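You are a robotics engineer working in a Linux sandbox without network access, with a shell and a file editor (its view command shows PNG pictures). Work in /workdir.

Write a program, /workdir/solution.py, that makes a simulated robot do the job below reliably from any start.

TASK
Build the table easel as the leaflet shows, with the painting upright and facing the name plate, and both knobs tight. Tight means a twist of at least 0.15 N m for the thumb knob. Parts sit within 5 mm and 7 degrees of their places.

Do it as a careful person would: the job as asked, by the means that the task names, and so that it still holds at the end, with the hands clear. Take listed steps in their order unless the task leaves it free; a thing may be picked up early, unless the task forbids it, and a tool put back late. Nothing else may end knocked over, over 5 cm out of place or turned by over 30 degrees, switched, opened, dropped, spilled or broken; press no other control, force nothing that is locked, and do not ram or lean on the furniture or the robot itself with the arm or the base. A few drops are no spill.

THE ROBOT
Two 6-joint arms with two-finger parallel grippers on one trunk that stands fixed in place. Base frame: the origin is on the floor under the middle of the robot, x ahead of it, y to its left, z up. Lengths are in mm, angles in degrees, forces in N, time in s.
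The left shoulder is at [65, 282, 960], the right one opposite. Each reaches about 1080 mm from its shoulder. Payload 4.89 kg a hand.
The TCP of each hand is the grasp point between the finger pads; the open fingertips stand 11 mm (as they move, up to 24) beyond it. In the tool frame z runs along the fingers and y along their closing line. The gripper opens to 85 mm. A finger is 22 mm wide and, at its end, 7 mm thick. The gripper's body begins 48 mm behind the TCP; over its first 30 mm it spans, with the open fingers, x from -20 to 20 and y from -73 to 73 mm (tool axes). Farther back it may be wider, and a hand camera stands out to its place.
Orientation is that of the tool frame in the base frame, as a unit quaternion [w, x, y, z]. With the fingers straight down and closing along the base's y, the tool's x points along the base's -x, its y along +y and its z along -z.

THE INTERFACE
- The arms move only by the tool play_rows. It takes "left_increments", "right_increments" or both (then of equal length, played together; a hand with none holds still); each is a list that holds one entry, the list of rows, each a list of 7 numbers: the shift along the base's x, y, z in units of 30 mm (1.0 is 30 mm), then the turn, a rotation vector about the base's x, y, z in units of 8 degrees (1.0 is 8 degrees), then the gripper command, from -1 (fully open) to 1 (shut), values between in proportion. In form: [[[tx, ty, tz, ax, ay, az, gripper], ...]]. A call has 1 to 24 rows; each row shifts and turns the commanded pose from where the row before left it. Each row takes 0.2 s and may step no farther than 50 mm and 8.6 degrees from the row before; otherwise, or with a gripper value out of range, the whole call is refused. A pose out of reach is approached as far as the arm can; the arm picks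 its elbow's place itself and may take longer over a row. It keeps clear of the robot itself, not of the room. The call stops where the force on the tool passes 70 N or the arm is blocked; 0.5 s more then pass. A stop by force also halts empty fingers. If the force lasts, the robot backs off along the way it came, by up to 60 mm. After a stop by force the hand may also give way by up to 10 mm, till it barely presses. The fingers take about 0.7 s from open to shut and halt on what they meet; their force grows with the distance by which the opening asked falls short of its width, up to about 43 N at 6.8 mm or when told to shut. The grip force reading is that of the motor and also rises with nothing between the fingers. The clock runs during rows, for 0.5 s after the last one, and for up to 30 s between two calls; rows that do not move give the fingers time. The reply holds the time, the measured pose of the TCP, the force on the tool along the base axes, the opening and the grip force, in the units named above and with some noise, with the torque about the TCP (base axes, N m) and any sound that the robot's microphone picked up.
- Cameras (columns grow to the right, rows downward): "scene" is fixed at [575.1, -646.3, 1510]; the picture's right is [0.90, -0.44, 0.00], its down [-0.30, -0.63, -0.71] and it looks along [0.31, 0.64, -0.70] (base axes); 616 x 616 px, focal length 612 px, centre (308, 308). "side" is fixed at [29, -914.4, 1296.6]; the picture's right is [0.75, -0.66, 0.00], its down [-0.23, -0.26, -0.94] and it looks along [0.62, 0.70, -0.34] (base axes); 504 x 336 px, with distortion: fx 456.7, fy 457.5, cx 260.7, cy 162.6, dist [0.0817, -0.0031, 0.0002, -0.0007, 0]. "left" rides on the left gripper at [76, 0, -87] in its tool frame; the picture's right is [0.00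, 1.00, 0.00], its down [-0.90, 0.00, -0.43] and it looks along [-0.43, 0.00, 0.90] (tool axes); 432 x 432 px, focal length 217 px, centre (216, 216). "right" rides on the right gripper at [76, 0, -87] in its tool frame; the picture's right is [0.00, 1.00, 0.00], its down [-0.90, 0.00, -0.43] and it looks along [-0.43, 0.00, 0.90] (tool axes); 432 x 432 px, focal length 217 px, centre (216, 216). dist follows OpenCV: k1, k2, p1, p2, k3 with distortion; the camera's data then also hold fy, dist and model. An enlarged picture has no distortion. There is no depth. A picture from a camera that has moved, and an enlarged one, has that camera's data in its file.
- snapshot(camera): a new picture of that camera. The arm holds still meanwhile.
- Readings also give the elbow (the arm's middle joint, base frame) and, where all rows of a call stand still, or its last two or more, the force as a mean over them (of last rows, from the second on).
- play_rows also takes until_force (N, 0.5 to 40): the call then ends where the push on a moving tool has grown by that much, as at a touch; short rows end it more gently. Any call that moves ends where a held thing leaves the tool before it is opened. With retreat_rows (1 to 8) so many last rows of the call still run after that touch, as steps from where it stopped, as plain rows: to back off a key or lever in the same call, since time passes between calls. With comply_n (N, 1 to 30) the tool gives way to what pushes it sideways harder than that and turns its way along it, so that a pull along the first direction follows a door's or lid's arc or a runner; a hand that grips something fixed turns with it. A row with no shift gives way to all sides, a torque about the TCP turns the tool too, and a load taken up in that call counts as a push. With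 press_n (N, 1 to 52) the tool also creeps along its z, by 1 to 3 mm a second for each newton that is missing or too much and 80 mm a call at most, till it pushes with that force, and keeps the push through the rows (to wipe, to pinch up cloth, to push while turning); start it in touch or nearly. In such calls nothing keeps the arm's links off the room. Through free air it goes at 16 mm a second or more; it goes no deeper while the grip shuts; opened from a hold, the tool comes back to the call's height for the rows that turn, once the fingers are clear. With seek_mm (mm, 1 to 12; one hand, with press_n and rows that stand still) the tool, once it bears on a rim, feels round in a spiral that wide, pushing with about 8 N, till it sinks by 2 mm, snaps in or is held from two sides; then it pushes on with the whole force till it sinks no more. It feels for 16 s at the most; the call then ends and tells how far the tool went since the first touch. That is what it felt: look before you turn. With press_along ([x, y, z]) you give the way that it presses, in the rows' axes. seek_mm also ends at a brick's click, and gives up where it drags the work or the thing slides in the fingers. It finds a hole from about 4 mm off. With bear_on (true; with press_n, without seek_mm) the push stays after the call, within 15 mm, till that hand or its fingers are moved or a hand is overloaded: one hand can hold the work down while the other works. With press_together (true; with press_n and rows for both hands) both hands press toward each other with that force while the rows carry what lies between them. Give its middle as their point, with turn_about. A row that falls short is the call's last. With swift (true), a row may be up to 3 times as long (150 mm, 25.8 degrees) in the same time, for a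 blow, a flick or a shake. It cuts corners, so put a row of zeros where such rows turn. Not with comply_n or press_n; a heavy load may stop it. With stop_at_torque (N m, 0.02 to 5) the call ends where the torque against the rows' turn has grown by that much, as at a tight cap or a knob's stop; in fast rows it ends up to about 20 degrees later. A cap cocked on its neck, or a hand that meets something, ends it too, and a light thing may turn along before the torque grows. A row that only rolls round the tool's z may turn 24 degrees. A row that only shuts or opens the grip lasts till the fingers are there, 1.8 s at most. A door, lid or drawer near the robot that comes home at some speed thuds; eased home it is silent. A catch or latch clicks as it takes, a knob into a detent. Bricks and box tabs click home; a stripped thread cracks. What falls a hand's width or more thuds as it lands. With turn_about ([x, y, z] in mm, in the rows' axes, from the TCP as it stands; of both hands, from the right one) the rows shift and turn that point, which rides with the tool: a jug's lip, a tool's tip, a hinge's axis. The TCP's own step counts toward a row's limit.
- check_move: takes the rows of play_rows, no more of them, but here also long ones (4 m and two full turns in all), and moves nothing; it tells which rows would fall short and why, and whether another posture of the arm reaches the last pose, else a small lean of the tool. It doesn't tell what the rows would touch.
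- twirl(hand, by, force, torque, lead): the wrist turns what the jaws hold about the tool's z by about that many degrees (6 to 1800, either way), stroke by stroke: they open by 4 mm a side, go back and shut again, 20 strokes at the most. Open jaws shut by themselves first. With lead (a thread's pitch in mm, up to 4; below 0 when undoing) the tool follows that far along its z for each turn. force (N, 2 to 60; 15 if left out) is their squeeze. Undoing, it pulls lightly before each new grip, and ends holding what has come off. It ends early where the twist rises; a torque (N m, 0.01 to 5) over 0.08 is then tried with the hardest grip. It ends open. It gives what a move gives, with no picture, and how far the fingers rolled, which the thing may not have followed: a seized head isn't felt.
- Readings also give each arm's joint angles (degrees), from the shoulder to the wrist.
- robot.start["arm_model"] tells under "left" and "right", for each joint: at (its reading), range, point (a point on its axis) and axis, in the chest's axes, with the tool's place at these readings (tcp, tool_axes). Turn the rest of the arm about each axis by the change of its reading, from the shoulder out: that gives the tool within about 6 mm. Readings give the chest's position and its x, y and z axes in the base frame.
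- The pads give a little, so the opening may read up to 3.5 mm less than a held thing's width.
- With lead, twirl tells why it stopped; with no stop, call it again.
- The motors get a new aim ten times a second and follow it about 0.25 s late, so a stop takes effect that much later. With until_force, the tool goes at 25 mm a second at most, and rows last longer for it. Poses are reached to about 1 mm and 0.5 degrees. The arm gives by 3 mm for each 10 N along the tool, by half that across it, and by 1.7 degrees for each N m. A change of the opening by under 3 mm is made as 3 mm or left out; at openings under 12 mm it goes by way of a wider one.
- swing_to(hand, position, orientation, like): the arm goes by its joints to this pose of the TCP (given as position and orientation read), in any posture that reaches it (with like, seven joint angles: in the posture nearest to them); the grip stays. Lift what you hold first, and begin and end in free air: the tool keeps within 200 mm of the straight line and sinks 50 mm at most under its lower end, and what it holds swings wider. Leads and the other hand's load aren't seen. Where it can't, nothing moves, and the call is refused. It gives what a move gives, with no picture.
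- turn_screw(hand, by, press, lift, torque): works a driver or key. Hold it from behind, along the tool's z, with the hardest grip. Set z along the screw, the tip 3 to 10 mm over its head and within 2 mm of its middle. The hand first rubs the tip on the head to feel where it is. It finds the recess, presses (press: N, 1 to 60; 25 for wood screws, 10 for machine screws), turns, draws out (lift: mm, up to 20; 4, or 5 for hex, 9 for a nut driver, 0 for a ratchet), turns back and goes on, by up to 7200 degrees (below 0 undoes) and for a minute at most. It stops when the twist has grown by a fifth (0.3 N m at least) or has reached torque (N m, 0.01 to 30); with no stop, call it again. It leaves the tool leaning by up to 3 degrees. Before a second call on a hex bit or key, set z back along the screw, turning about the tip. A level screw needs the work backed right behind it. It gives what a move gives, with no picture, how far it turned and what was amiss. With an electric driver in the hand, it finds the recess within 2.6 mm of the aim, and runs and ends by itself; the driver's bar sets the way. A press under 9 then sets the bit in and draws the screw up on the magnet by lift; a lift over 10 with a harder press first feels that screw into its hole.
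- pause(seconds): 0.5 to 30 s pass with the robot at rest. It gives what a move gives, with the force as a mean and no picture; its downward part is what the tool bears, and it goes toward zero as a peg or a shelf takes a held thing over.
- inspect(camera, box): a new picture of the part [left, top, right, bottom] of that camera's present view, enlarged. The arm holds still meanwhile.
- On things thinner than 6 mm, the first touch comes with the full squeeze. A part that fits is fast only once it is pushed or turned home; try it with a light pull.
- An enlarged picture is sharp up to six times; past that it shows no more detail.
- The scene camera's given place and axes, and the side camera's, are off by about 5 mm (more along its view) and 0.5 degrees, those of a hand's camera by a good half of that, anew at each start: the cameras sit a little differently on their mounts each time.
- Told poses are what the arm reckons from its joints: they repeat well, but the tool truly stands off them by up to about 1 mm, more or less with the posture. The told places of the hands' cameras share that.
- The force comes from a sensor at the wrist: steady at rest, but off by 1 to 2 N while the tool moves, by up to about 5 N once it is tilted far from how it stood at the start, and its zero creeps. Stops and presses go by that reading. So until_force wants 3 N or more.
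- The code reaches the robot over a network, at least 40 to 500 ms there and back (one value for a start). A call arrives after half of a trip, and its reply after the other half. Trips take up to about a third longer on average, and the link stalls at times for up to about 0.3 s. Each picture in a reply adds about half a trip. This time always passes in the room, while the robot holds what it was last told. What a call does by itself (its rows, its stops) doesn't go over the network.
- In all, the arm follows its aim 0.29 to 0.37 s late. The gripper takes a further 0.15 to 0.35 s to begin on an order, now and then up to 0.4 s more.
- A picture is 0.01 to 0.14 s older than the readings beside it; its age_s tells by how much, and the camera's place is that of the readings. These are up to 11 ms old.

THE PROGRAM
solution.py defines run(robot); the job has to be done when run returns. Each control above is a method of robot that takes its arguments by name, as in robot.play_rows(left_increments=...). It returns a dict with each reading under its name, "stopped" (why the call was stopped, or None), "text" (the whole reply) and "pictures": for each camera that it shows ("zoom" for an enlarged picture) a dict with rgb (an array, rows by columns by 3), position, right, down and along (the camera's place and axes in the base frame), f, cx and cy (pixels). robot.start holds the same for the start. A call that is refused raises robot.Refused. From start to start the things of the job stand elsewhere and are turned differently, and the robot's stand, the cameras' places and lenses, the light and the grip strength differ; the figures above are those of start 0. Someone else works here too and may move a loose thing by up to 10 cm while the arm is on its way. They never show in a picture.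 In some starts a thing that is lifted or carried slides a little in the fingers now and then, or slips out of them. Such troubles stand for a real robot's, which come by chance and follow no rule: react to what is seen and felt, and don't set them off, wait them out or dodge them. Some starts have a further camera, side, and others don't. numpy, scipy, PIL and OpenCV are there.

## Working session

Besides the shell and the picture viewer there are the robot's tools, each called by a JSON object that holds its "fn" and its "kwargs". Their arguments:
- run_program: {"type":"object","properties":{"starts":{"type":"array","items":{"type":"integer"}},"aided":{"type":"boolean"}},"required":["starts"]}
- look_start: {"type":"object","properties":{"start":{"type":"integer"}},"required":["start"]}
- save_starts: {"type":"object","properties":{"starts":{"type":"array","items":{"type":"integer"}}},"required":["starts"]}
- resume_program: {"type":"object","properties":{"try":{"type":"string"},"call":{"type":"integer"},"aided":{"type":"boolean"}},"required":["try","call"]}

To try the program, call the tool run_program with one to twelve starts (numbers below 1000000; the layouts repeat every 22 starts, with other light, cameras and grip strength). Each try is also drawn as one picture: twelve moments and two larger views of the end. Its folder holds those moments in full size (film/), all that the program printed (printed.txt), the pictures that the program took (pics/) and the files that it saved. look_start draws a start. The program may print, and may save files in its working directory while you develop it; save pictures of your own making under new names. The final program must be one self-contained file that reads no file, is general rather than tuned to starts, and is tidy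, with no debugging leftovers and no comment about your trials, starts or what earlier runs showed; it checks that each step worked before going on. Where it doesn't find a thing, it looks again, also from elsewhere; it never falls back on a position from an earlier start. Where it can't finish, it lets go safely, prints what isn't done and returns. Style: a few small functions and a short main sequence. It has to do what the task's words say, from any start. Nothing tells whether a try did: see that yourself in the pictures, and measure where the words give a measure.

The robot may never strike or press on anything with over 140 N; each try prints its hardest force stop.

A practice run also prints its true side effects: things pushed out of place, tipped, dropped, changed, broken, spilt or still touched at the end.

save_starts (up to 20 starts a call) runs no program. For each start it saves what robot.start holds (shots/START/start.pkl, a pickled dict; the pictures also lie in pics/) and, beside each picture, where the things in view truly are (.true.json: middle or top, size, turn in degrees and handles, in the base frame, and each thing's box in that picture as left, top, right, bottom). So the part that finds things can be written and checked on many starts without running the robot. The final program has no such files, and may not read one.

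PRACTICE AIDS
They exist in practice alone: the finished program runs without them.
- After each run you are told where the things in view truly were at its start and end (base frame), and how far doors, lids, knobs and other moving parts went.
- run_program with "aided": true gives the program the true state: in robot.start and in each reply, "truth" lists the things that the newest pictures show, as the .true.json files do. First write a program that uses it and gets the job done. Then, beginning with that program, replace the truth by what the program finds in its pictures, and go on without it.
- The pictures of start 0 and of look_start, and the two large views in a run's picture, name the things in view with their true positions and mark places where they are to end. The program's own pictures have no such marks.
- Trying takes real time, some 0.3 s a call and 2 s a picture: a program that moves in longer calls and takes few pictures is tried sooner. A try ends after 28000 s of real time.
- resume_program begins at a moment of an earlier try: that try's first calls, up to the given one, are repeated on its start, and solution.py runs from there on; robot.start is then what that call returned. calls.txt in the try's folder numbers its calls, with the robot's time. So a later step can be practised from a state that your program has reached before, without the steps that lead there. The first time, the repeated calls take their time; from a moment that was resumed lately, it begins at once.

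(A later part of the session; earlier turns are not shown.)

```bash
cd /workdir/dev; cat a_geometry.py b_vision.py
```

```text
"""Builds the table easel: posts, collars, ledge, painting, clamp bar, rail, knobs, crest, plate.

Poses are 4 x 4 matrices in the base frame (mm, degrees). A part's frame lies in the middle of
its underside, with x along its length and -y toward its front.
"""
from contextlib import suppress
from copy import copy
from functools import cache, cached_property
from heapq import heappop, heappush
from itertools import islice, product, takewhile

import cv2
import numpy as np
from numpy.linalg import inv, norm
from numpy.lib.stride_tricks import sliding_window_view
from scipy.ndimage import gaussian_filter1d, maximum_filter, maximum_filter1d
from scipy.spatial.transform import Rotation

TABLE = 740.0
X, Y, Z = np.eye(3)


class Trouble(Exception):
    """A step did not work out; lost is a part that is not where it was thought to be."""

    def __init__(self, text, lost=None):
        super().__init__(text)
        self.lost = lost


# ---------------------------------------------------------------- poses

def shift(x=0.0, y=0.0, z=0.0):
    T = np.eye(4)
    T[:3, 3] = x, y, z
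    return T


def turn(vector, about=(0, 0, 0)):
    """Rotation by a rotation vector (degrees) about a point."""
    T = np.eye(4)
    T[:3, :3] = Rotation.from_rotvec(vector, degrees=True).as_matrix()
    T[:3, 3] = about - T[:3, :3] @ about
    return T


def carry(T, points):
    return np.asarray(points, float) @ T[:3, :3].T + T[:3, 3]


def gap(A, B):
    """Shift and rotation vector that lead from pose A to pose B."""
    return B[:3, 3] - A[:3, 3], Rotation.from_matrix(B[:3, :3] @ A[:3, :3].T).as_rotvec(degrees=True)


def line(A, B, step=40.0, angle=7.0):
    """Evenly spaced poses from A (left out) to B."""
    d, r = gap(A, B)
    n = int(max(norm(d) / step, norm(r) / angle)) + 1
    return [shift(*d * k / n) @ turn(r * k / n, A[:3, 3]) @ A for k in range(1, n + 1)]


def heading(T):
    return np.degrees(np.arctan2(T[1, 0], T[0, 0]))


def upright(T):
    return T[2, 2] > 0.9995


def over(T, height):
    """A tool pose drawn back, upward if it can be, square to the line along which the fingers close."""
    up = Z - T[2, 1] * T[:3, 1] - T[2, 1] ** 4 * T[:3, 2]
    return shift(*height * up / norm(up)) @ T


def tool(point, yaw=0.0, lean=0.0):
    """Fingers down at a point; they lean toward the heading yaw, away from the camera."""
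    return shift(*point) @ turn(yaw * Z) @ turn((180 - lean) * Y)


def twist(slide=(0, 0, 0), axis=(0, 0, 0), about=(0, 0, 0)):
    """A small motion: a slide (mm) and a turn (degrees) about a point."""
    w = np.radians(axis)
    return np.r_[slide - np.cross(w, about), w]


def flow(motion):
    """The rigid motion that a twist leads to."""
    v, w = motion[:3], motion[3:]
    return shift(*v + np.cross(w, v) / 2 + np.cross(w, np.cross(w, v)) / 6) @ turn(np.degrees(w))


# ---------------------------------------------------------------- the parts' shapes

def oblong(lx, ly, z, x=0.0, y=0.0):
    return np.array([(x + a * lx / 2, y + b * ly / 2, z) for a, b in ((1, 1), (-1, 1), (-1, -1), (1, -1))])


def circle(r, z, n=12):
    a = (np.arange(n) + 0.5) * 2 * np.pi / n
    return np.c_[r * np.cos(a), r * np.sin(a), np.full(n, z)]


def edge(a, b, face, other, outline=False):
    """Samples along an edge: point, step to the next, normals of both faces, seen only as an outline."""
    n = max(2, round(norm(b - a) / 0.7))
    rest = np.r_[(b - a) / (n + 1), face / norm(face), other / norm(other), outline]
    return [np.r_[a + (b - a) * (k + 1) / (n + 1), rest] for k in range(n)]


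def loft(*rings, round_=False):
    """Edges of the convex body that spans these polygons."""
    rings = np.array(rings)
    along = np.roll(rings, -1, 1) - rings
    sides = np.cross(along[:-1], np.diff(rings, axis=0))
    cap = np.cross(along[0, 0], along[0, 1])
    faces = [np.tile(-cap, (rings.shape[1], 1)), *sides, np.tile(cap, (rings.shape[1], 1))]
    out = []
    for i, k in product(range(len(rings)), range(rings.shape[1])):
        out += edge(rings[i, k], rings[i, k] + along[i, k], faces[i][k], faces[i + 1][k])
        if i:
            out += edge(rings[i - 1, k], rings[i, k], faces[i][k], faces[i][k - 1], round_)
    return out


def block(lx, ly, top, bottom=0.0):
    return loft(oblong(lx, ly, bottom), oblong(lx, ly, top))


def rim(ring, normal=Z):
    return [s for a, b in zip(ring, np.roll(ring, -1, 0)) for s in edge(a, b, normal, normal)]


def bores(ring, depth, places):
    """Rims of holes that go right through, at these places along x."""
    return [s for x in places for s in rim(ring + (x, 0, depth)) + rim(ring + (x, 0, 0), -Z)]


SPAN = 88.0                              # posts to either side of the easel's middle
POST_LINE, SLOT_LINE = 7.0, -37.3        # sockets and name plate slot in the base
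SHOULDER = 166.0                         # a post's wood; the stud stands on it
HOLE, MORTISE = oblong(15.4, 15.4, 0), oblong(21.4, 7.4, 0)
DISC, LABEL = (circle(r, 0, n=36)[:, [1, 2, 0]] + 36 * Z for r in (25.2, 22.9))
SUN = loft(DISC - 5 * Y, DISC + 5 * Y, round_=True) + rim(LABEL - 6.2 * Y, -Y) + rim(LABEL + 6.2 * Y, Y)
STAMP = [oblong(64 - d, 18.6 - d, -3.1)[:, [0, 2, 1]] + 22 * Z for d in (0, 2.4)]
# Edges of one half of the open gripper that its own camera sees (tool frame).
JAW = np.array([
    [(11, -49.72, -25.5), (11, -49.47, 4.88)], [(11, -44.35, -25.72), (11, -44.37, 4.74)],
    [(11, -48.59, -26.97), (11, -44.59, -26.75)], [(8.56, -50.05, 10.81), (8.56, -44.48, 10.44)],
    [(-11, -42.97, -25.28), (-11, -42.98, 2.79)], [(4.98, -42.98, 10.74), (-5.01, -42.98, 10.74)],
    [(18.16, -31, -48.18), (18.16, -20.95, -59.94)], [(18.39, -39.55, -56.09), (18.39, -32.43, -64.44)],
    [(11.37, -14.59, -49.74), (11.37, -8.04, -49.75)], [(11.43, -6.96, -49.99), (11.43, -1.05, -51.58)],
    [(7.51, -66.49, -34.04), (7.51, -60.69, -31.85)], [(-10.05, -59.61, -54.09), (-10.05, -61.07, -42.72)]])
EDGES = {
    'base': block(230, 110, 30) + rim(oblong(72, 7.4, 30, 0, SLOT_LINE))
    + rim(oblong(15, 15, 30, SPAN, POST_LINE)) + rim(oblong(15, 15, 30, -SPAN, POST_LINE)),
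    'post': loft(oblong(10, 10, 0), oblong(14, 14, 2), oblong(14, 14, SHOULDER - 2.7), oblong(10.4, 10.4, SHOULDER))
    + loft(circle(3, SHOULDER), circle(3, 184.6), circle(2, 186), round_=True),
    'collar': block(27.5, 27.5, 19.75, 0.25) + bores(HOLE, 20, [0]),
    'ledge': block(220, 42, 18) + bores(HOLE, 18, [-SPAN, SPAN]) + rim(oblong(133, 10.6, 18)),
    'painting': block(130, 6, 90),
    'bar': block(220, 28, 16) + bores(HOLE, 16, [-SPAN, SPAN]) + rim(oblong(133, 16.6, 0), -Z),
    'rail': block(220, 26, 12) + bores(circle(4, 0, n=16), 12, [-SPAN, SPAN]) + bores(MORTISE, 12, [0]),
    'knob': loft(circle(13.5, 5.5), circle(13.5, 16), circle(9, 20), round_=True)
    + loft(circle(7.9, 0), circle(7.9, 5.5), round_=True) + rim(circle(3.5, 0), -Z),
    'crest': loft(oblong(18, 4, 0), oblong(20.3, 6.3, 1.5), oblong(20.3, 6.3, 9)) + block(29.4, 12.6, 15.7, 9)
    + [s for s in SUN if s[2] > 15.7],
    'plate': block(70, 6, 34) + [s for ring in STAMP for s in rim(ring, -Y)],
    'post block': block(170, 60, 26),
    'panel block': block(170, 110, 18) + rim(oblong(133, 7.6, 18, 0, 35)),
    'leaflet': block(196, 426, 268),
    'fingers': [s for a, b in np.r_[JAW, JAW * (1, -1, 1)] for s in edge(a, b, X, X)],
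}
EDGES = {kind: np.array(samples) for kind, samples in EDGES.items()}
OUTLINE = {kind: samples[::13, :3] for kind, samples in EDGES.items()}
SIZE = {kind: np.ptp(samples[:, :3], axis=0) for kind, samples in EDGES.items()}
# Solid boxes of each kind of part: length, width, bottom, top.
SOLIDS = {kind: [(lx, ly, 0, lz)] for kind, (lx, ly, lz) in SIZE.items()}
SOLIDS['fingers'] = []
SOLIDS['leaflet'] = [(196, 426, 0, 90), (132, 426, 90, 180), (68, 426, 180, 268)]
SOLIDS['post'] = [(10, 10, 0, SHOULDER), (14, 14, 2, SHOULDER - 3), (4.2, 4.2, SHOULDER, 184.6)]
SOLIDS['knob'] = [(11, 11, 0, 20), (19, 19, 5.5, 16), (26, 7, 5.5, 16), (7, 26, 5.5, 16)]
SOLIDS['crest'] = [(18, 4, 0, 9), (29, 12, 9, 15), (30, 11, 15, 56), (48, 11, 29, 43), (12, 11, 56, 60)]


class Part:
    def __init__(self, kind, T):
        self.kind, self.T = kind, T

    def at(self, x=0.0, y=0.0, z=0.0):
        return carry(self.T, (x, y, z))

    def middle(self):
        return self.at(z=SIZE[self.kind][2] / 2)

    def points(self):
        return carry(self.T, OUTLINE[self.kind])

    def lies_flat(self):
        """Whether it lies on the table on its broadest side."""
        return self.points()[:, 2].max() < TABLE + SIZE[self.kind].min() + 3

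    def underside(self):
        """The height of the highest corner of its underside."""
        return carry(self.T, oblong(*SIZE[self.kind][:2], 0))[:, 2].max()


class Solids:
    """The boxes of some parts, for questions of distance and of sight."""
    front = 0.0                          # x of the table's front edge, once it is seen

    def __init__(self, parts):
        boxes = [(inv(p.T @ shift(z=(lo + hi) / 2)), (lx / 2, ly / 2, (hi - lo) / 2))
                 for p in parts for lx, ly, lo, hi in SOLIDS[p.kind]]
        self.frames = np.array([b[0] for b in boxes]).reshape(-1, 4, 4)
        self.half = np.array([b[1] for b in boxes]).reshape(-1, 1, 3)

    def local(self, points):
        return points @ self.frames[:, :3, :3].transpose(0, 2, 1) + self.frames[:, None, :3, 3]

    def distance(self, points):
        out = np.abs(self.local(points)) - self.half
        return (norm(np.maximum(out, 0), axis=2) + np.minimum(out.max(2), 0)).min(0, initial=1e3)

    def clearance(self, balls, table=TABLE):
        """The least distance of these balls from the solids and the table."""
        off_table = np.maximum(balls[:, 2] - table, self.front - 4 - balls[:, 0])
        return (np.minimum(self.distance(balls[:, :3]), off_table) - balls[:, 3]).min()

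    def hide(self, eye, points):
        start, half = self.local(eye[None]), self.half - 0.3
        ray = self.local(points) - start + 1e-9
        a, b = (-half - start) / ray, (half - start) / ray
        enter, leave = np.minimum(a, b).max(2), np.maximum(a, b).min(2)
        return ((enter < leave) & (enter < 1) & (leave > 0)).any(0)


# ---------------------------------------------------------------- the arm's shape

UPPER, FORE, ASIDE, WRIST, HAND = 425.0, 392.2, 133.3, 100.0, 242.0


def joints(side, T, anyhow=False):
    """Swing, upper arm, elbow, wrist pitch, wrist yaw and roll (radians).

    For a pose out of reach it gives None, or with 'anyhow' the nearest posture.
    """
    z = T[:3, 2]
    w = T[:3, 3] - HAND * z - (60, side * 420, 960)
    swing = np.arctan2(w[1], w[0]) + side * np.arcsin(ASIDE / max(np.hypot(w[0], w[1]), 280))
    ahead, left = np.array([[np.cos(swing), np.sin(swing), 0], [-np.sin(swing), np.cos(swing), 0]])
    link = np.array([-z[2] * left[1], z[2] * left[0], z[0] * left[1] - z[1] * left[0]])
    link /= norm(link) + 1e-9
    r, h = (w - WRIST * link) @ ahead, w[2] - WRIST * link[2]
    bend = min(max((r * r + h * h - UPPER ** 2 - FORE ** 2) / (2 * UPPER * FORE), -0.8), 0.985)
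    elbow, pitch = np.arccos(bend), np.arctan2(link[2], link @ ahead)
    upper = np.arctan2(r, h) - np.arctan2(FORE * np.sin(elbow), UPPER + FORE * bend)
    roll = np.arctan2(T[:3, 1] @ link, -T[:3, 0] @ link)
    if anyhow or (np.hypot(w[0], w[1]) > 280 and -0.8 < bend < 0.985 and -1.0 < pitch < 1.65
                  and upper + elbow + pitch < 4.66 and abs(z @ left) < 0.88 and abs(roll) < 2.95):
        return np.array([swing, upper, elbow, pitch, np.arcsin(z @ left), roll])
    return None


def links(side, q):
    """Tool pose and the balls (x, y, z, radius) of forearm and wrist at these joint angles."""
    swing, upper, elbow, pitch, yaw, roll = q
    ahead, left = np.array([[np.cos(swing), np.sin(swing), 0], [-np.sin(swing), np.cos(swing), 0]])
    knee = (60, side * 420, 960) + UPPER * (np.sin(upper) * ahead + np.cos(upper) * Z)
    end = knee + FORE * (np.sin(upper + elbow) * ahead + np.cos(upper + elbow) * Z)
    link = np.cos(pitch) * ahead + np.sin(pitch) * Z
    z = np.cos(yaw) * (np.sin(pitch) * ahead - np.cos(pitch) * Z) + np.sin(yaw) * left
    across = np.cos(yaw) * left - np.sin(yaw) * (np.sin(pitch) * ahead - np.cos(pitch) * Z)
    first = end - side * ASIDE * left
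    T = shift(*first + WRIST * link + HAND * z)
    T[:3, :3] = np.c_[np.sin(roll) * across - np.cos(roll) * link, np.cos(roll) * across + np.sin(roll) * link, z]
    balls = np.r_[np.linspace(knee, end, 9), np.linspace(end + side * 30 * left, first, 5),
                  np.linspace(first - 30 * link, first + WRIST * link, 4), [first + WRIST * link - 30 * z]]
    return T, np.c_[balls, np.full(len(balls), 52.0)]


def fingertip(opening):
    """How far the fingertips stand beyond the TCP."""
    return np.sqrt(57.0 ** 2 - (opening / 2 - 5) ** 2) - 32.0


@cache
def gripper(opening):
    """Balls (x, y, z, radius) of the gripper in the tool frame."""
    tip, y = fingertip(opening), opening / 2
    finger = [(x, y + 3.5, tip - 3.5 - 7 * k, 3.6) for x in (-7.5, 0, 7.5) for k in range(5)]
    finger += [(x, y + dy, tip - dz, r) for x in (-6, 6)
               for dy, dz, r in ((8, 27, 7), (12, 40, 9), (22, 50, 11))]
    finger += [(x, dy, z, 13) for x in (-7, 7) for dy, z in
               ((10, -61), (28, -61), (44 + y * 0.38, tip - 66), (48 + y * 0.28, -75), (46 + y * 0.3, -92))]
    finger += [(x, y + 10 + k * (6 - y), tip - 42 - k * (14 + tip), 9) for x in (-10, 10) for k in (0, 0.3, 0.6)]
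    body = [(0, 0, -85, 27), (0, 0, -112, 39)] + [(0, 0, z, 43) for z in (-140, -170, -200)]
    body += [(x, dy, z, 13) for dy in (-7, 7) for x, z in ((-45, -102), (-45, -120), (50, -125))]
    body += [(x, dy, z, 12) for dy in (-9, 9) for x, z in ((80, -97), (73, -107), (87, -109), (80, -118))]
    return np.r_[finger, np.array(finger) * (1, -1, 1, 1), body]


def placed(T, balls):
    return np.c_[carry(T, balls[:, :3]), balls[:, 3]]


# ---------------------------------------------------------------- fitting parts to pictures

class View:
    """A picture, its camera's pose, and the balls of the robot that may hide things in it."""

    def __init__(self, picture, eye, balls):
        self.rgb, self.eye, self.balls = picture['rgb'], eye, balls
        self.f, self.centre = picture['f'], np.array([picture['cx'], picture['cy']]) - 0.5

    @cached_property
    def image(self):
        return 16 * np.sqrt(self.rgb.astype(np.float32) + 8)

    def project(self, points):
        p = carry(inv(self.eye), points)
        return self.centre + self.f * p[..., :2] / np.maximum(p[..., 2:], 1)

    def sample(self, pixels):
        u, v = np.clip(pixels, -9, 9999).astype(np.float32).reshape(len(pixels), -1, 2).transpose(2, 0, 1)
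        values = cv2.remap(self.image, u, v, cv2.INTER_LINEAR, borderMode=cv2.BORDER_REPLICATE)
        return values.reshape(*pixels.shape[:-1], 3)

    def shows(self, points, border=5):
        """Which points lie in the picture and not behind the robot."""
        pixels = self.project(points)
        inside = ((pixels > border) & (pixels < np.array(self.rgb.shape[1::-1]) - border)).all(1)
        rays, balls = points[inside] - self.eye[:3, 3], self.balls[:, :3] - self.eye[:3, 3]
        along = np.clip(rays @ balls.T, 0, (rays ** 2).sum(1, keepdims=True)) / norm(rays, axis=1, keepdims=True)
        miss = (balls ** 2).sum(1) - 2 * along * (rays @ balls.T) / norm(rays, axis=1, keepdims=True) + along ** 2
        inside[inside] = (miss > (self.balls[:, 3] + 1) ** 2).all(1)
        return inside


def visible_edges(part, view, others):
    """Points, some 2 pixels apart, and directions of those edges of a part that the view shows."""
    samples, eye = EDGES[part.kind], view.eye[:3, 3]
    sight = carry(inv(part.T), eye) - samples[:, :3]
    one, two = ((samples[:, k:k + 3] * sight).sum(1) / norm(sight, axis=1) for k in (6, 9))
    samples = samples[(one * two < 0) | ((np.minimum(one, two) > 0.2) & (samples[:, 12] == 0))]
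    points, directions = carry(part.T, samples[:, :3]), samples[:, 3:6] @ part.T[:3, :3].T
    run = np.cumsum(np.minimum(norm(view.project(points + directions) - view.project(points), axis=1), 2))
    seen = np.diff(run // 2, prepend=0) > 0
    seen[seen] = view.shows(points[seen])
    seen[seen] = ~Solids([part, *others]).hide(eye, points[seen])
    return points[seen], directions[seen]


def edge_profiles(part, views, others, reach, most=800):
    """For visible edge points: pixels moved per unit twist, and the contrast across the edge."""
    gains, profiles = [np.zeros((0, 6))], [np.zeros((0, 2 * reach + 1))]
    edges = [visible_edges(part, view, others) for view in views]
    every = sum(len(points) for points, _ in edges) // most + 1
    for view, (points, directions) in zip(views, edges):
        points, directions = points[::every], directions[::every]
        if not len(points):
            continue
        pixels = view.project(points)
        along = view.project(points + directions) - pixels
        along /= norm(along, axis=1, keepdims=True) + 1e-9
        across = along[:, ::-1] * (1, -1)
        gain = np.stack([((view.project(points + 0.01 * e) - pixels) * across).sum(1) for e in (X, Y, Z)], 1) * 100
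        grid = (pixels[:, None, None] + np.arange(-reach - 3, reach + 4)[:, None, None] * across[:, None, None]
                + np.arange(-2, 3)[:, None] * along[:, None, None])
        contrast = norm(gaussian_filter1d(view.sample(grid).mean(2), 1.0, axis=1, order=1), axis=2)[:, 3:-3]
        gains.append(np.c_[gain, np.cross(points, gain)])
        profiles.append(contrast)
    return np.vstack(gains), np.vstack(profiles)


def edge_offsets(profiles, width):
    """Where the nearest clear edge lies in each profile (pixels), and how much it is trusted."""
    reach, rows = profiles.shape[1] // 2, np.arange(len(profiles))
    middle = profiles[:, 1:-1]
    peaks = middle * (middle >= profiles[:, :-2]) * (middle > profiles[:, 2:])
    best = (peaks * np.exp(-0.5 * (np.arange(1 - reach, reach) / width) ** 2)).argmax(1)
    a, b, c = (profiles[rows, best + k] for k in range(3))
    offsets = best + 1 - reach + np.clip(0.5 * (c - a) / (2 * b - a - c + 1e-6), -0.5, 0.5)
    clear = peaks[rows, best] ** 2 / (peaks[rows, best] ** 2 + 3.0 ** 2)
    return offsets, clear / (1 + (offsets / (0.6 * width)) ** 2) ** 2


def say(gains):
    """Each edge point's share in telling the freedoms apart: a few end points may outweigh a long side."""
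    share = (gains @ inv(gains.T @ gains + 30 * np.eye(gains.shape[1])) * gains).sum(1)
    share = np.minimum(share, 15 * share.mean()) + 0.25 * share.mean()
    return share / share.sum()


def best_steps(part, views, others, freedoms):
    """Distinct moves within the freedoms, best first, that lay the most edge points on contrast."""
    gains = edge_profiles(part, views, others, 1)[0] @ freedoms.T
    if len(gains) < 8:
        return
    reach = int(min(150, np.abs(gains).sum(1).max())) + 4
    chosen = np.searchsorted(np.cumsum(say(gains)), np.arange(0.5, 250) / 250)
    gains, profiles = gains[chosen], edge_profiles(part, views, others, reach)[1][chosen]
    spans, pitch = np.percentile(np.abs(gains), 90, axis=0), 1.5
    while np.prod(2 * (spans // pitch) + 1) > 12000:
        pitch *= 1.1
    slack = int(pitch * 0.5)
    support = maximum_filter1d(profiles / (profiles + 6.0), 2 * slack + 1, axis=1)
    support = gaussian_filter1d(support, 0.5 + slack / 2, axis=1)
    axes = [np.arange(-n, n + 1) / max(n, 1) for n in spans // pitch]
    grid = np.stack(np.meshgrid(*axes), -1).reshape(-1, len(axes))
    columns = np.clip(np.rint(grid @ gains.T).astype(int) + reach, 0, 2 * reach)
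    score = support[np.arange(len(gains)), columns].mean(1) * (1 - 0.02 * (grid ** 2).sum(1))
    while score.max() > 0:
        best = score.argmax()
        yield grid[best]
        score[np.percentile(np.abs(columns - columns[best]), 85, axis=1) < 1.5 * pitch + 2] = 0


def match(part, views, others, freedoms=None):
    """The share of a part's visible edges that the views show where they should be."""
    gains, profiles = edge_profiles(part, views, others, 9)
    if len(gains) < 8:
        return 0.0
    offsets, trust = edge_offsets(profiles, 1.5)
    weights = None if freedoms is None else say(gains @ freedoms.T)
    return np.average((trust > 0.12) / (1 + (offsets / 1.3) ** 6), weights=weights)


def fit(part, views, others, freedoms, tries=4, noise=2.0):
    """Moves a part onto its edges in the views, and gives its match there.

    freedoms are twists, each as large as its doubt; noise is the doubt of an edge point in pixels.
    """
    freedoms, best = np.array(freedoms), (0.0, 0.0, part.T)
    for moved in islice(best_steps(part, views, others, freedoms), tries):
        guess = Part(part.kind, flow(moved @ freedoms) @ part.T)
        moved = moved + 0.3 * next(best_steps(guess, views, others, 0.3 * freedoms), 0)
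        for width in (4.0, 3.0, 2.0, 2.0, 1.5):
            guess.T = flow(moved @ freedoms) @ part.T
            gains, profiles = edge_profiles(guess, views, others, 9)
            offsets, trust = edge_offsets(profiles, width)
            gains = gains @ freedoms.T
            weighted = gains.T * trust / noise ** 2
            moved += np.linalg.solve(weighted @ gains + np.eye(len(moved)), weighted @ offsets - moved)
        guess.T = flow(moved @ freedoms) @ part.T
        quality = match(guess, views, others, freedoms)
        best = max(best, (quality - 0.003 * moved @ moved, quality, guess.T), key=lambda option: option[0])
        if quality > 0.97:
            break
    _, quality, part.T = best
    return quality


def lying(part, mm=8.0, degrees=5.0, tilt=0.3, height=0.3):
    """Freedoms of a part that rests on something level: the doubts of place, turn, tilt and height."""
    foot = part.at()
    return [twist(mm * X), twist(mm * Y), twist(axis=degrees * Z, about=part.middle()), twist(height * Z),
            twist(axis=tilt * X, about=foot), twist(axis=tilt * Y, about=foot)]


def true_lens(picture, mount):
    """Where a hand's camera truly sits in the tool frame, from how it sees the open fingers."""
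    view, fingers = View(picture, mount, np.zeros((0, 4))), Part('fingers', np.eye(4))
    fit(fingers, [view], [], [twist(mm) for mm in (7 * X, 5 * Y, 9 * Z)])
    freedoms = [twist(2 * e) for e in (X, Y, Z)] + [twist(axis=0.25 * e, about=mount[:3, 3]) for e in (X, Y, Z)]
    quality = fit(fingers, [view], [], freedoms, noise=0.5)
    return inv(fingers.T) @ mount if quality > 0.7 else None
```

```bash
cd /workdir/dev; cat c_robot.py e_find.py
```

```text
# ---------------------------------------------------------------- the hands

def camera_pose(picture):
    T = shift(*picture['position'])
    T[:3, :3] = Rotation.from_matrix(np.c_[picture['right'], picture['down'], picture['along']]).as_matrix()
    return T


class Hand:
    """One arm with its gripper and camera."""

    def __init__(self, cell, name, side):
        self.cell, self.name, self.side = cell, name, side
        self.aim = self.pose()                                  # the commanded pose
        self.opening, self.asked = 85.0, 85.0
        self.held = self.hold = None                            # a part, and its pose in the tool frame
        self.source = None                                      # where the held part came from
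        self.picture = cell.robot.start['pictures'][name]
        self.mount = inv(self.aim) @ camera_pose(self.picture)  # the camera as told
        self.lens = self.mount                                  # the camera as calibrated
        self.home = tool((440, side * 400, 1060))

    def reading(self, what):
        return self.cell.readings[f'{self.name}_{what}']

    def pose(self):
        T = shift(*self.reading('position'))
        T[:3, :3] = Rotation.from_quat(np.roll(self.reading('orientation'), -1)).as_matrix()
        return T

    def balls(self, T=None, opening=None):
        """The balls of gripper, wrist and forearm with the tool at T; None if out of reach."""
        q = joints(self.side, self.aim if T is None else T)
        if q is None and T is not None:
            return None
        balls = placed(self.aim if T is None else T, gripper(self.opening if opening is None else opening))
        return balls if q is None else np.r_[balls, links(self.side, q)[1]]

    def occluders(self, T):
        """The gripper's balls that stand before its own camera."""
        balls = gripper(self.opening)
        return placed(T, balls[norm(balls[:, :3] - self.lens[:3, 3], axis=1) > 45])

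    def room(self, T, solids, opening=None, load=None):
        """The least distance of the arm at T, and of its load (tool frame), from the solids."""
        balls = self.balls(T, opening)
        if balls is None:
            return -1e3
        if load is not None:
            balls = np.r_[balls, np.c_[carry(T, load), np.zeros(len(load))]]
        return solids.clearance(balls, TABLE - 4)

    def note(self, reply):
        self.cell.readings.update(reply)
        if self.held:
            self.held.T = self.pose() @ self.hold
        return reply['stopped']

    def play(self, path, options):
        """Plays the rows of one call, from the path's first pose on, and tells why they stopped early, if they did."""
        rows = [[*(d / 30).tolist(), *(r / 8).tolist(), 1 - self.asked / 42.5] for d, r in map(gap, path, path[1:])]
        stopped = self.note(self.cell.robot.play_rows(**{f'{self.name}_increments': [rows]}, **options)) or ''
        d, r = gap(path[-1], self.pose())
        if not stopped and not options and (norm(d) > 10 or norm(r) > 5):
            stopped = 'fell short'
        self.aim = self.pose() if stopped or 'press_n' in options else path[-1]
        if "row's line" in stopped:
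            way = path[-1][:3, 3] - path[0][:3, 3]
            self.aim = shift(*way * (way @ (self.aim - path[0])[:3, 3]) / (way @ way)) @ path[0]
        if self.held and ('left the tool' in stopped or self.reading('opening') < self.opening - 3.5):
            self.slipped()
        return stopped

    def follow(self, poses, rest=0, **options):
        """Goes through these poses and tells why it stopped early, if it did. An empty hand has nothing to lose."""
        poses = list(poses) + [poses[-1] if poses else self.aim] * rest
        while poses:
            stopped, done = self.play([self.aim] + poses[:24], options), 24
            if 'left the tool' in stopped:
                done = np.argmin([norm((T - self.aim)[:3, 3]) for T in poses[:24]]) + 1
            elif stopped:
                return stopped
            poses = poses[done:] and line(self.aim, poses[done], 47, 8.4) + poses[done + 1:]
        return None

    def slipped(self):
        """Gives the load up for lost, unless the fingers have caught it again by its top."""
        part, self.held = self.held, None
        self.follow([], rest=4)
        self.opening = max(0.0, float(self.reading('opening')))
        if self.opening > 2.5:
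            top = carry(self.aim, fingertip(self.opening) * Z)[2] + 10
            self.held, self.hold = part, inv(self.aim) @ shift(z=top - part.points()[:, 2].max()) @ part.T
        raise Trouble(f'the {part.kind} slipped in the fingers', part)

    def move(self, T, step=40.0, rest=0):
        """Goes straight to T."""
        self.glide(line(self.aim, T, step), rest)

    def glide(self, poses, rest=0):
        stopped = self.follow(poses, rest)
        if stopped:
            raise Trouble(f'the {self.name} hand {stopped}')

    def open(self, opening):
        self.asked = float(np.clip(opening, 0, 85))
        self.follow([self.aim])
        self.opening = float(np.clip(self.reading('opening'), 0, 85))

    def raised(self, T, height):
        """Joint angles for T lifted by this much, and drawn in as far as the reach demands."""
        inward = (60, self.side * 420, T[2, 3]) - T[:3, 3]
        for pull in (*range(0, 260, 20), -20, -40, -60):
            q = joints(self.side, shift(*height * Z + pull * inward / norm(inward)) @ T)
            if q is not None:
                return q
        return joints(self.side, shift(z=height) @ T, anyhow=True)

    def route(self, goal):
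        """Poses that lead to the goal, over the lowest height that clears everything."""
        solids = self.cell.solids(but=[self.held])
        load = carry(self.hold, OUTLINE[self.held.kind]) if self.held else None
        ends = [self.room(T, solids, load=load) for T in (self.aim, goal)]
        best = (-1e9, None)
        for height in (0, 830, 880, 930, 980, 1030, 1080, 1130, 1180):
            stops = [self.raised(T, max(0, h - T[2, 3])) for T, h in
                     ((self.aim, 0), (self.aim, height), (goal, height), (goal, 0))]
            path = []
            for a, b in zip(stops, stops[1:]):
                n = int(np.abs((b - a) * (1000, 900, 600, 400, 400, 200)).sum() / 22) + 1
                path += [links(self.side, a + (b - a) * k / n)[0] for k in range(1, n + 1)]
            spare = min(self.room(T, solids, load=load) - min(25, *(end - 2 + 0.25 * norm((T - E)[:3, 3])
                        for end, E in zip(ends, (self.aim, goal)))) for T in path)
            best = max(best, (spare, path), key=lambda option: option[0])
            if spare >= 0:
                break
        rows = [self.aim]
        for T, following in zip(best[1], best[1][1:]):
            d, r = gap(rows[-1], following)
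            if norm(d) > 44 or norm(r) > 8:
                rows += line(rows[-1], T, 46, 8.3)
        return rows[1:] + line(rows[-1], goal, 46, 8.3)

    def travel(self, goal, rest=0):
        """Goes to the goal through free air, with the other hand at home."""
        for other in self.cell.hands:
            if other is not self and goal is not self.home and norm((other.aim - other.home)[:3, 3]) > 5:
                other.travel(other.home)
        for _ in range(3):
            if (stopped := self.follow(self.route(goal), rest)) != 'fell short':
                break
        if stopped:
            raise Trouble(f'the {self.name} hand {stopped}')
        d, r = gap(self.aim, self.pose())
        if rest and (norm(d) > 1.5 or norm(r) > 0.6):
            self.aim = self.pose()
            self.move(goal, rest=rest)

    def look(self, points=None, margin=0.0):
        """A picture from the hand's camera, enlarged to these points if any are given."""
        box = window(self.picture, self.aim @ self.lens, points, margin)
        picture = self.cell.robot.inspect(camera=self.name, box=box)['pictures']['zoom']
        T = camera_pose(picture) @ inv(self.mount)
        view = View(picture, T @ self.lens, self.occluders(T))
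        view.tool = T
        return view


def window(picture, eye, points, margin):
    """The square of a camera's picture that holds these points and a margin (mm) around them."""
    size = picture['rgb'].shape[0]
    if points is None:
        return [0, 0, size, size]
    p = carry(inv(eye), points)
    pixels = np.clip((picture['cx'], picture['cy']) + picture['f'] * p[:, :2] / np.maximum(p[:, 2:], 1), 0, size)
    side = int(np.clip(np.ptp(pixels, axis=0).max() + 2 * margin * picture['f'] / p[:, 2].mean(), size / 5, size))
    left, top = np.clip((pixels.min(0) + pixels.max(0) - side) / 2, 0, size - side).astype(int).tolist()
    return [left, top, left + side, top + side]


class Cell:
    """The robot and what it knows of the table."""

    def __init__(self, robot):
        self.robot, self.readings = robot, dict(robot.start)
        self.parts, self.seated, self.table = {}, [], None
        self.hands = [Hand(self, 'left', 1), Hand(self, 'right', -1)]

    def others(self, *but):
        return [part for part in self.parts.values() if part not in but]

    def solids(self, but=()):
        return Solids(self.others(*but))

    def look(self, points=None, margin=0.0):
        """A picture from the scene camera, enlarged to these points if any are given."""
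        start = self.robot.start['pictures']['scene']
        box = window(start, camera_pose(start), points, margin)
        picture = self.robot.inspect(camera='scene', box=box)['pictures']['zoom']
        return View(picture, camera_pose(picture), np.vstack([hand.balls() for hand in self.hands]))


# ---------------------------------------------------------------- finding the parts

PITCH = 2.5
GRID = np.stack(np.meshgrid(np.arange(530, 1180, PITCH), np.arange(-700, 700, PITCH), indexing='ij'), -1)
# Colours against the table's wood, as logarithms: red over green, blue over green, green.
COLOURS = {'base': (0.06, 0.12, -0.31), 'ledge': (-0.81, 0.34, 0.22), 'bar': (0.24, -0.14, 0.1),
           'rail': (0.02, 0.17, -0.19), 'collar': (-0.05, -0.39, 0.37), 'knob': (0.6, 0.17, -0.39),
           'post block': (0.04, -0.02, 0.25), 'panel block': (0.02, 0.0, 0.3)}
HUES, SPREAD = np.float32([[1, 0, 0], [-1, -1, 1], [0, 1, 0]]), np.float32((0.08, 0.08, 0.25))
# Where parts stand in their blocks.
RACKS = {'post block': {'post 1': (55, 0, 6), 'post 2': (-55, 0, 6), 'crest': (0, 0, 17)},
         'panel block': {'painting': (0, 35, 6), 'plate': (0, -35, 8)}}


class Overhead:
    """The table as seen from straight above, put together from several views."""

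    def __init__(self, views):
        self.views, self.weights, self.tints = views, [], []
        coarse = np.dstack([GRID[::4, ::4], np.full(GRID[::4, ::4].shape[:2], TABLE + 15)])
        for view in views:
            shown = view.shows(coarse.reshape(-1, 3)).reshape(coarse.shape[:2]).astype(np.uint8)
            weight = cv2.erode(shown, None) * (400 / norm(coarse - view.eye[:3, 3], axis=2)) ** 4
            self.weights.append(cv2.resize(weight.astype(np.float32), GRID.shape[1::-1])[..., None])
            wood = (shown > 0) & (abs(coarse[..., :2] - (800, 0.7 * view.eye[1, 3])) < (160, 250)).all(2)
            self.tints.append(np.median(view.sample(view.project(coarse[wood])), axis=0))

    def photo(self, height):
        """The colours, in the terms of COLOURS, of what lies at this height."""
        points = np.dstack([GRID, np.full(GRID.shape[:2], TABLE + height)])
        logs = sum(2 * np.log(view.sample(view.project(points)) / tint) * weight
                   for view, weight, tint in zip(self.views, self.weights, self.tints)) / (sum(self.weights) + 1e-4)
        return logs @ HUES


def mean_at(image, offsets):
    """For each cell of the grid, the image's mean at these offsets (mm) from it."""
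    steps, (rows, columns) = np.rint(offsets[:, :2] / PITCH).astype(int) + 100, image.shape
    padded = np.pad(image, 100)
    return sum(padded[i:i + rows, j:j + columns] for i, j in steps) / len(steps)


def peaks(score, yaws, count):
    """Poses on the table with the highest scores, well apart; score maps a turn to a grid of them."""
    scores = np.array([score(turn(yaw * Z)) for yaw in yaws])
    best = scores.max(0)
    for _ in range(count):
        i, j = np.unravel_index(best.argmax(), best.shape)
        yield best[i, j], shift(*GRID[i, j], TABLE) @ turn(yaws[scores[:, i, j].argmax()] * Z)
        best[norm(GRID - GRID[i, j], axis=2) < 15] = 0


def candidates(overhead, kind):
    """Poses at which a part's colour fills the outline of its top and ends there."""
    lx, ly, lz = SIZE[kind]
    photo, colour = overhead.photo(lz), np.float32(COLOURS[kind])
    spread = SPREAD + 0.3 * abs(colour) * (1, 1, 0)
    likeness = cv2.GaussianBlur(np.exp(-0.5 * (((photo - colour) / spread) ** 2).sum(2)), None, 0.7)
    along = np.linspace(0.2, 0.8, 3)[:, None] if lx < 50 else np.linspace(0.06, 0.94, 12)[:, None]
    inner, outer = ([a + along * (b - a) for a, b in zip(ring, np.roll(ring, -1, 0))]
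                    for ring in (oblong(lx + d, ly + d, 0) for d in (-10 if kind == 'knob' else -7, 7)))

    def score(R):
        steps = [mean_at(likeness, carry(R, a)) - mean_at(likeness, carry(R, b)) for a, b in zip(inner, outer)]
        return np.prod(np.maximum(steps, 0.03), axis=0) ** 0.25

    yaws = {'knob': (0,), 'collar': range(0, 90, 10)}.get(kind, range(0, 180, 3))
    return peaks(score, yaws, 18 if kind in RACKS else 4)


def find_leaflet(overhead):
    """The standing leaflet, known by the white of its foot."""
    photo = overhead.photo(0)
    white = ((photo[..., 1] > 0.15) & (photo[..., 2] > 0.15)).astype(np.float32)
    foot = np.array([(-90, y, 0) for y in np.linspace(-200, 200, 21)])
    before = np.r_[foot - 16 * X, [(-85, y, 0) for y in (-240, -225, 225, 240)]]
    score, T = next(peaks(lambda R: mean_at(white, carry(R, foot + 96 * X)) - mean_at(white, carry(R, before + 96 * X)),
                          range(-30, 31, 3), 1))
    return Part('leaflet', T @ shift(x=96)) if score > 0.4 else None


def table_extent(overhead, parts):
    """The table's two corners (x, y): from the parts outward, as far as wood is seen."""
    grey = np.where(sum(overhead.weights)[..., 0] < 1e-3, 1, overhead.photo(0)[..., 1])
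    points = np.array([part.middle() for part in parts if part.kind != 'leaflet'])
    xs, ys, low, high = GRID[:, 0, 0], GRID[0, :, 1], points.min(0), points.max(0)
    rows = xs[np.percentile(grey[:, abs(ys) < 400], 35, axis=1) > 0.06]
    columns = ys[np.percentile(grey[abs(xs - 800) < 150], 35, axis=0) > 0.06]
    return np.array([(rows[rows < low[0]].max(initial=xs[0]) + PITCH, columns[columns < low[1]].max(initial=ys[0])),
                     (max(high[0] + 30, 1000), columns[columns > high[1]].min(initial=ys[-1]))])


def kind_of(name):
    return name.rstrip(' 12')


def best_group(overhead, name, riders, strays, others, last):
    """The likeliest part of this name with the riders that stand on it, or nothing; strays may have left it."""
    kind, views, taken, best = kind_of(name), overhead.views, Solids(others), (0, {})
    guesses = list(candidates(overhead, kind)) + ([(0.3, last.T)] if last and name not in SEATS else [])
    for (score, T), yaw in product(guesses, (0, 180) if name not in SEATS else (0,)):
        part = Part(kind, T @ turn(yaw * Z))
        if score < 0.12 or taken.distance(part.points()).min() < -5 or taken.distance(part.middle()[None])[0] < 3:
            continue
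        group = {n: Part(kind_of(n), part.T @ shift(*at)) for n, at in riders.items()}
        freedoms = lying(part, 5, 4 if SIZE[kind][0] > 50 else 15, 1, 1)
        quality = fit(part, views, others + list(group.values()), freedoms, 1)
        group = {name: part} | {n: Part(kind_of(n), part.T @ shift(*at)) for n, at in riders.items()}
        shown = [match(group[n], views, others + [p for p in group.values() if p is not group[n]]) for n in riders]
        weights = [0.2 if n in strays else 1 for n in riders]
        support = (quality + np.average(shown, weights=weights)) / 2 if riders else quality
        if support > 0.6:
            unmoved = last is not None and norm(part.at() - last.at()) < 12
            best = max(best, (support + score / 2 + 0.3 * unmoved, group), key=lambda option: option[0])
    return best[1]


def identify(cell, overhead, strays=()):
    """Finds all parts anew, the strays last, and gives the names of the others that it misses."""
    leaflet, missing = find_leaflet(overhead), []
    found = {'leaflet': leaflet} if leaflet else {}
    names = ('base', 'ledge', 'bar', 'rail', *RACKS, 'collar 1', 'collar 2', 'knob 1', 'knob 2')
    for name in sorted(names, key=strays.__contains__):
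        if name not in cell.seated:
            riders = {n: at for n, at in RACKS.get(name, SEATS if name == 'base' else {}).items()
                      if (n in cell.seated) == (name == 'base')}
            twins = [part for n, part in cell.parts.items() if part.kind == kind_of(name) and n not in (name, *strays)]
            group = best_group(overhead, name, riders, strays, [*found.values(), *twins], cell.parts.get(name))
            missing += [] if group or name in strays else [name]
            found.update(group)
    cell.parts.update(found)
    return missing
```

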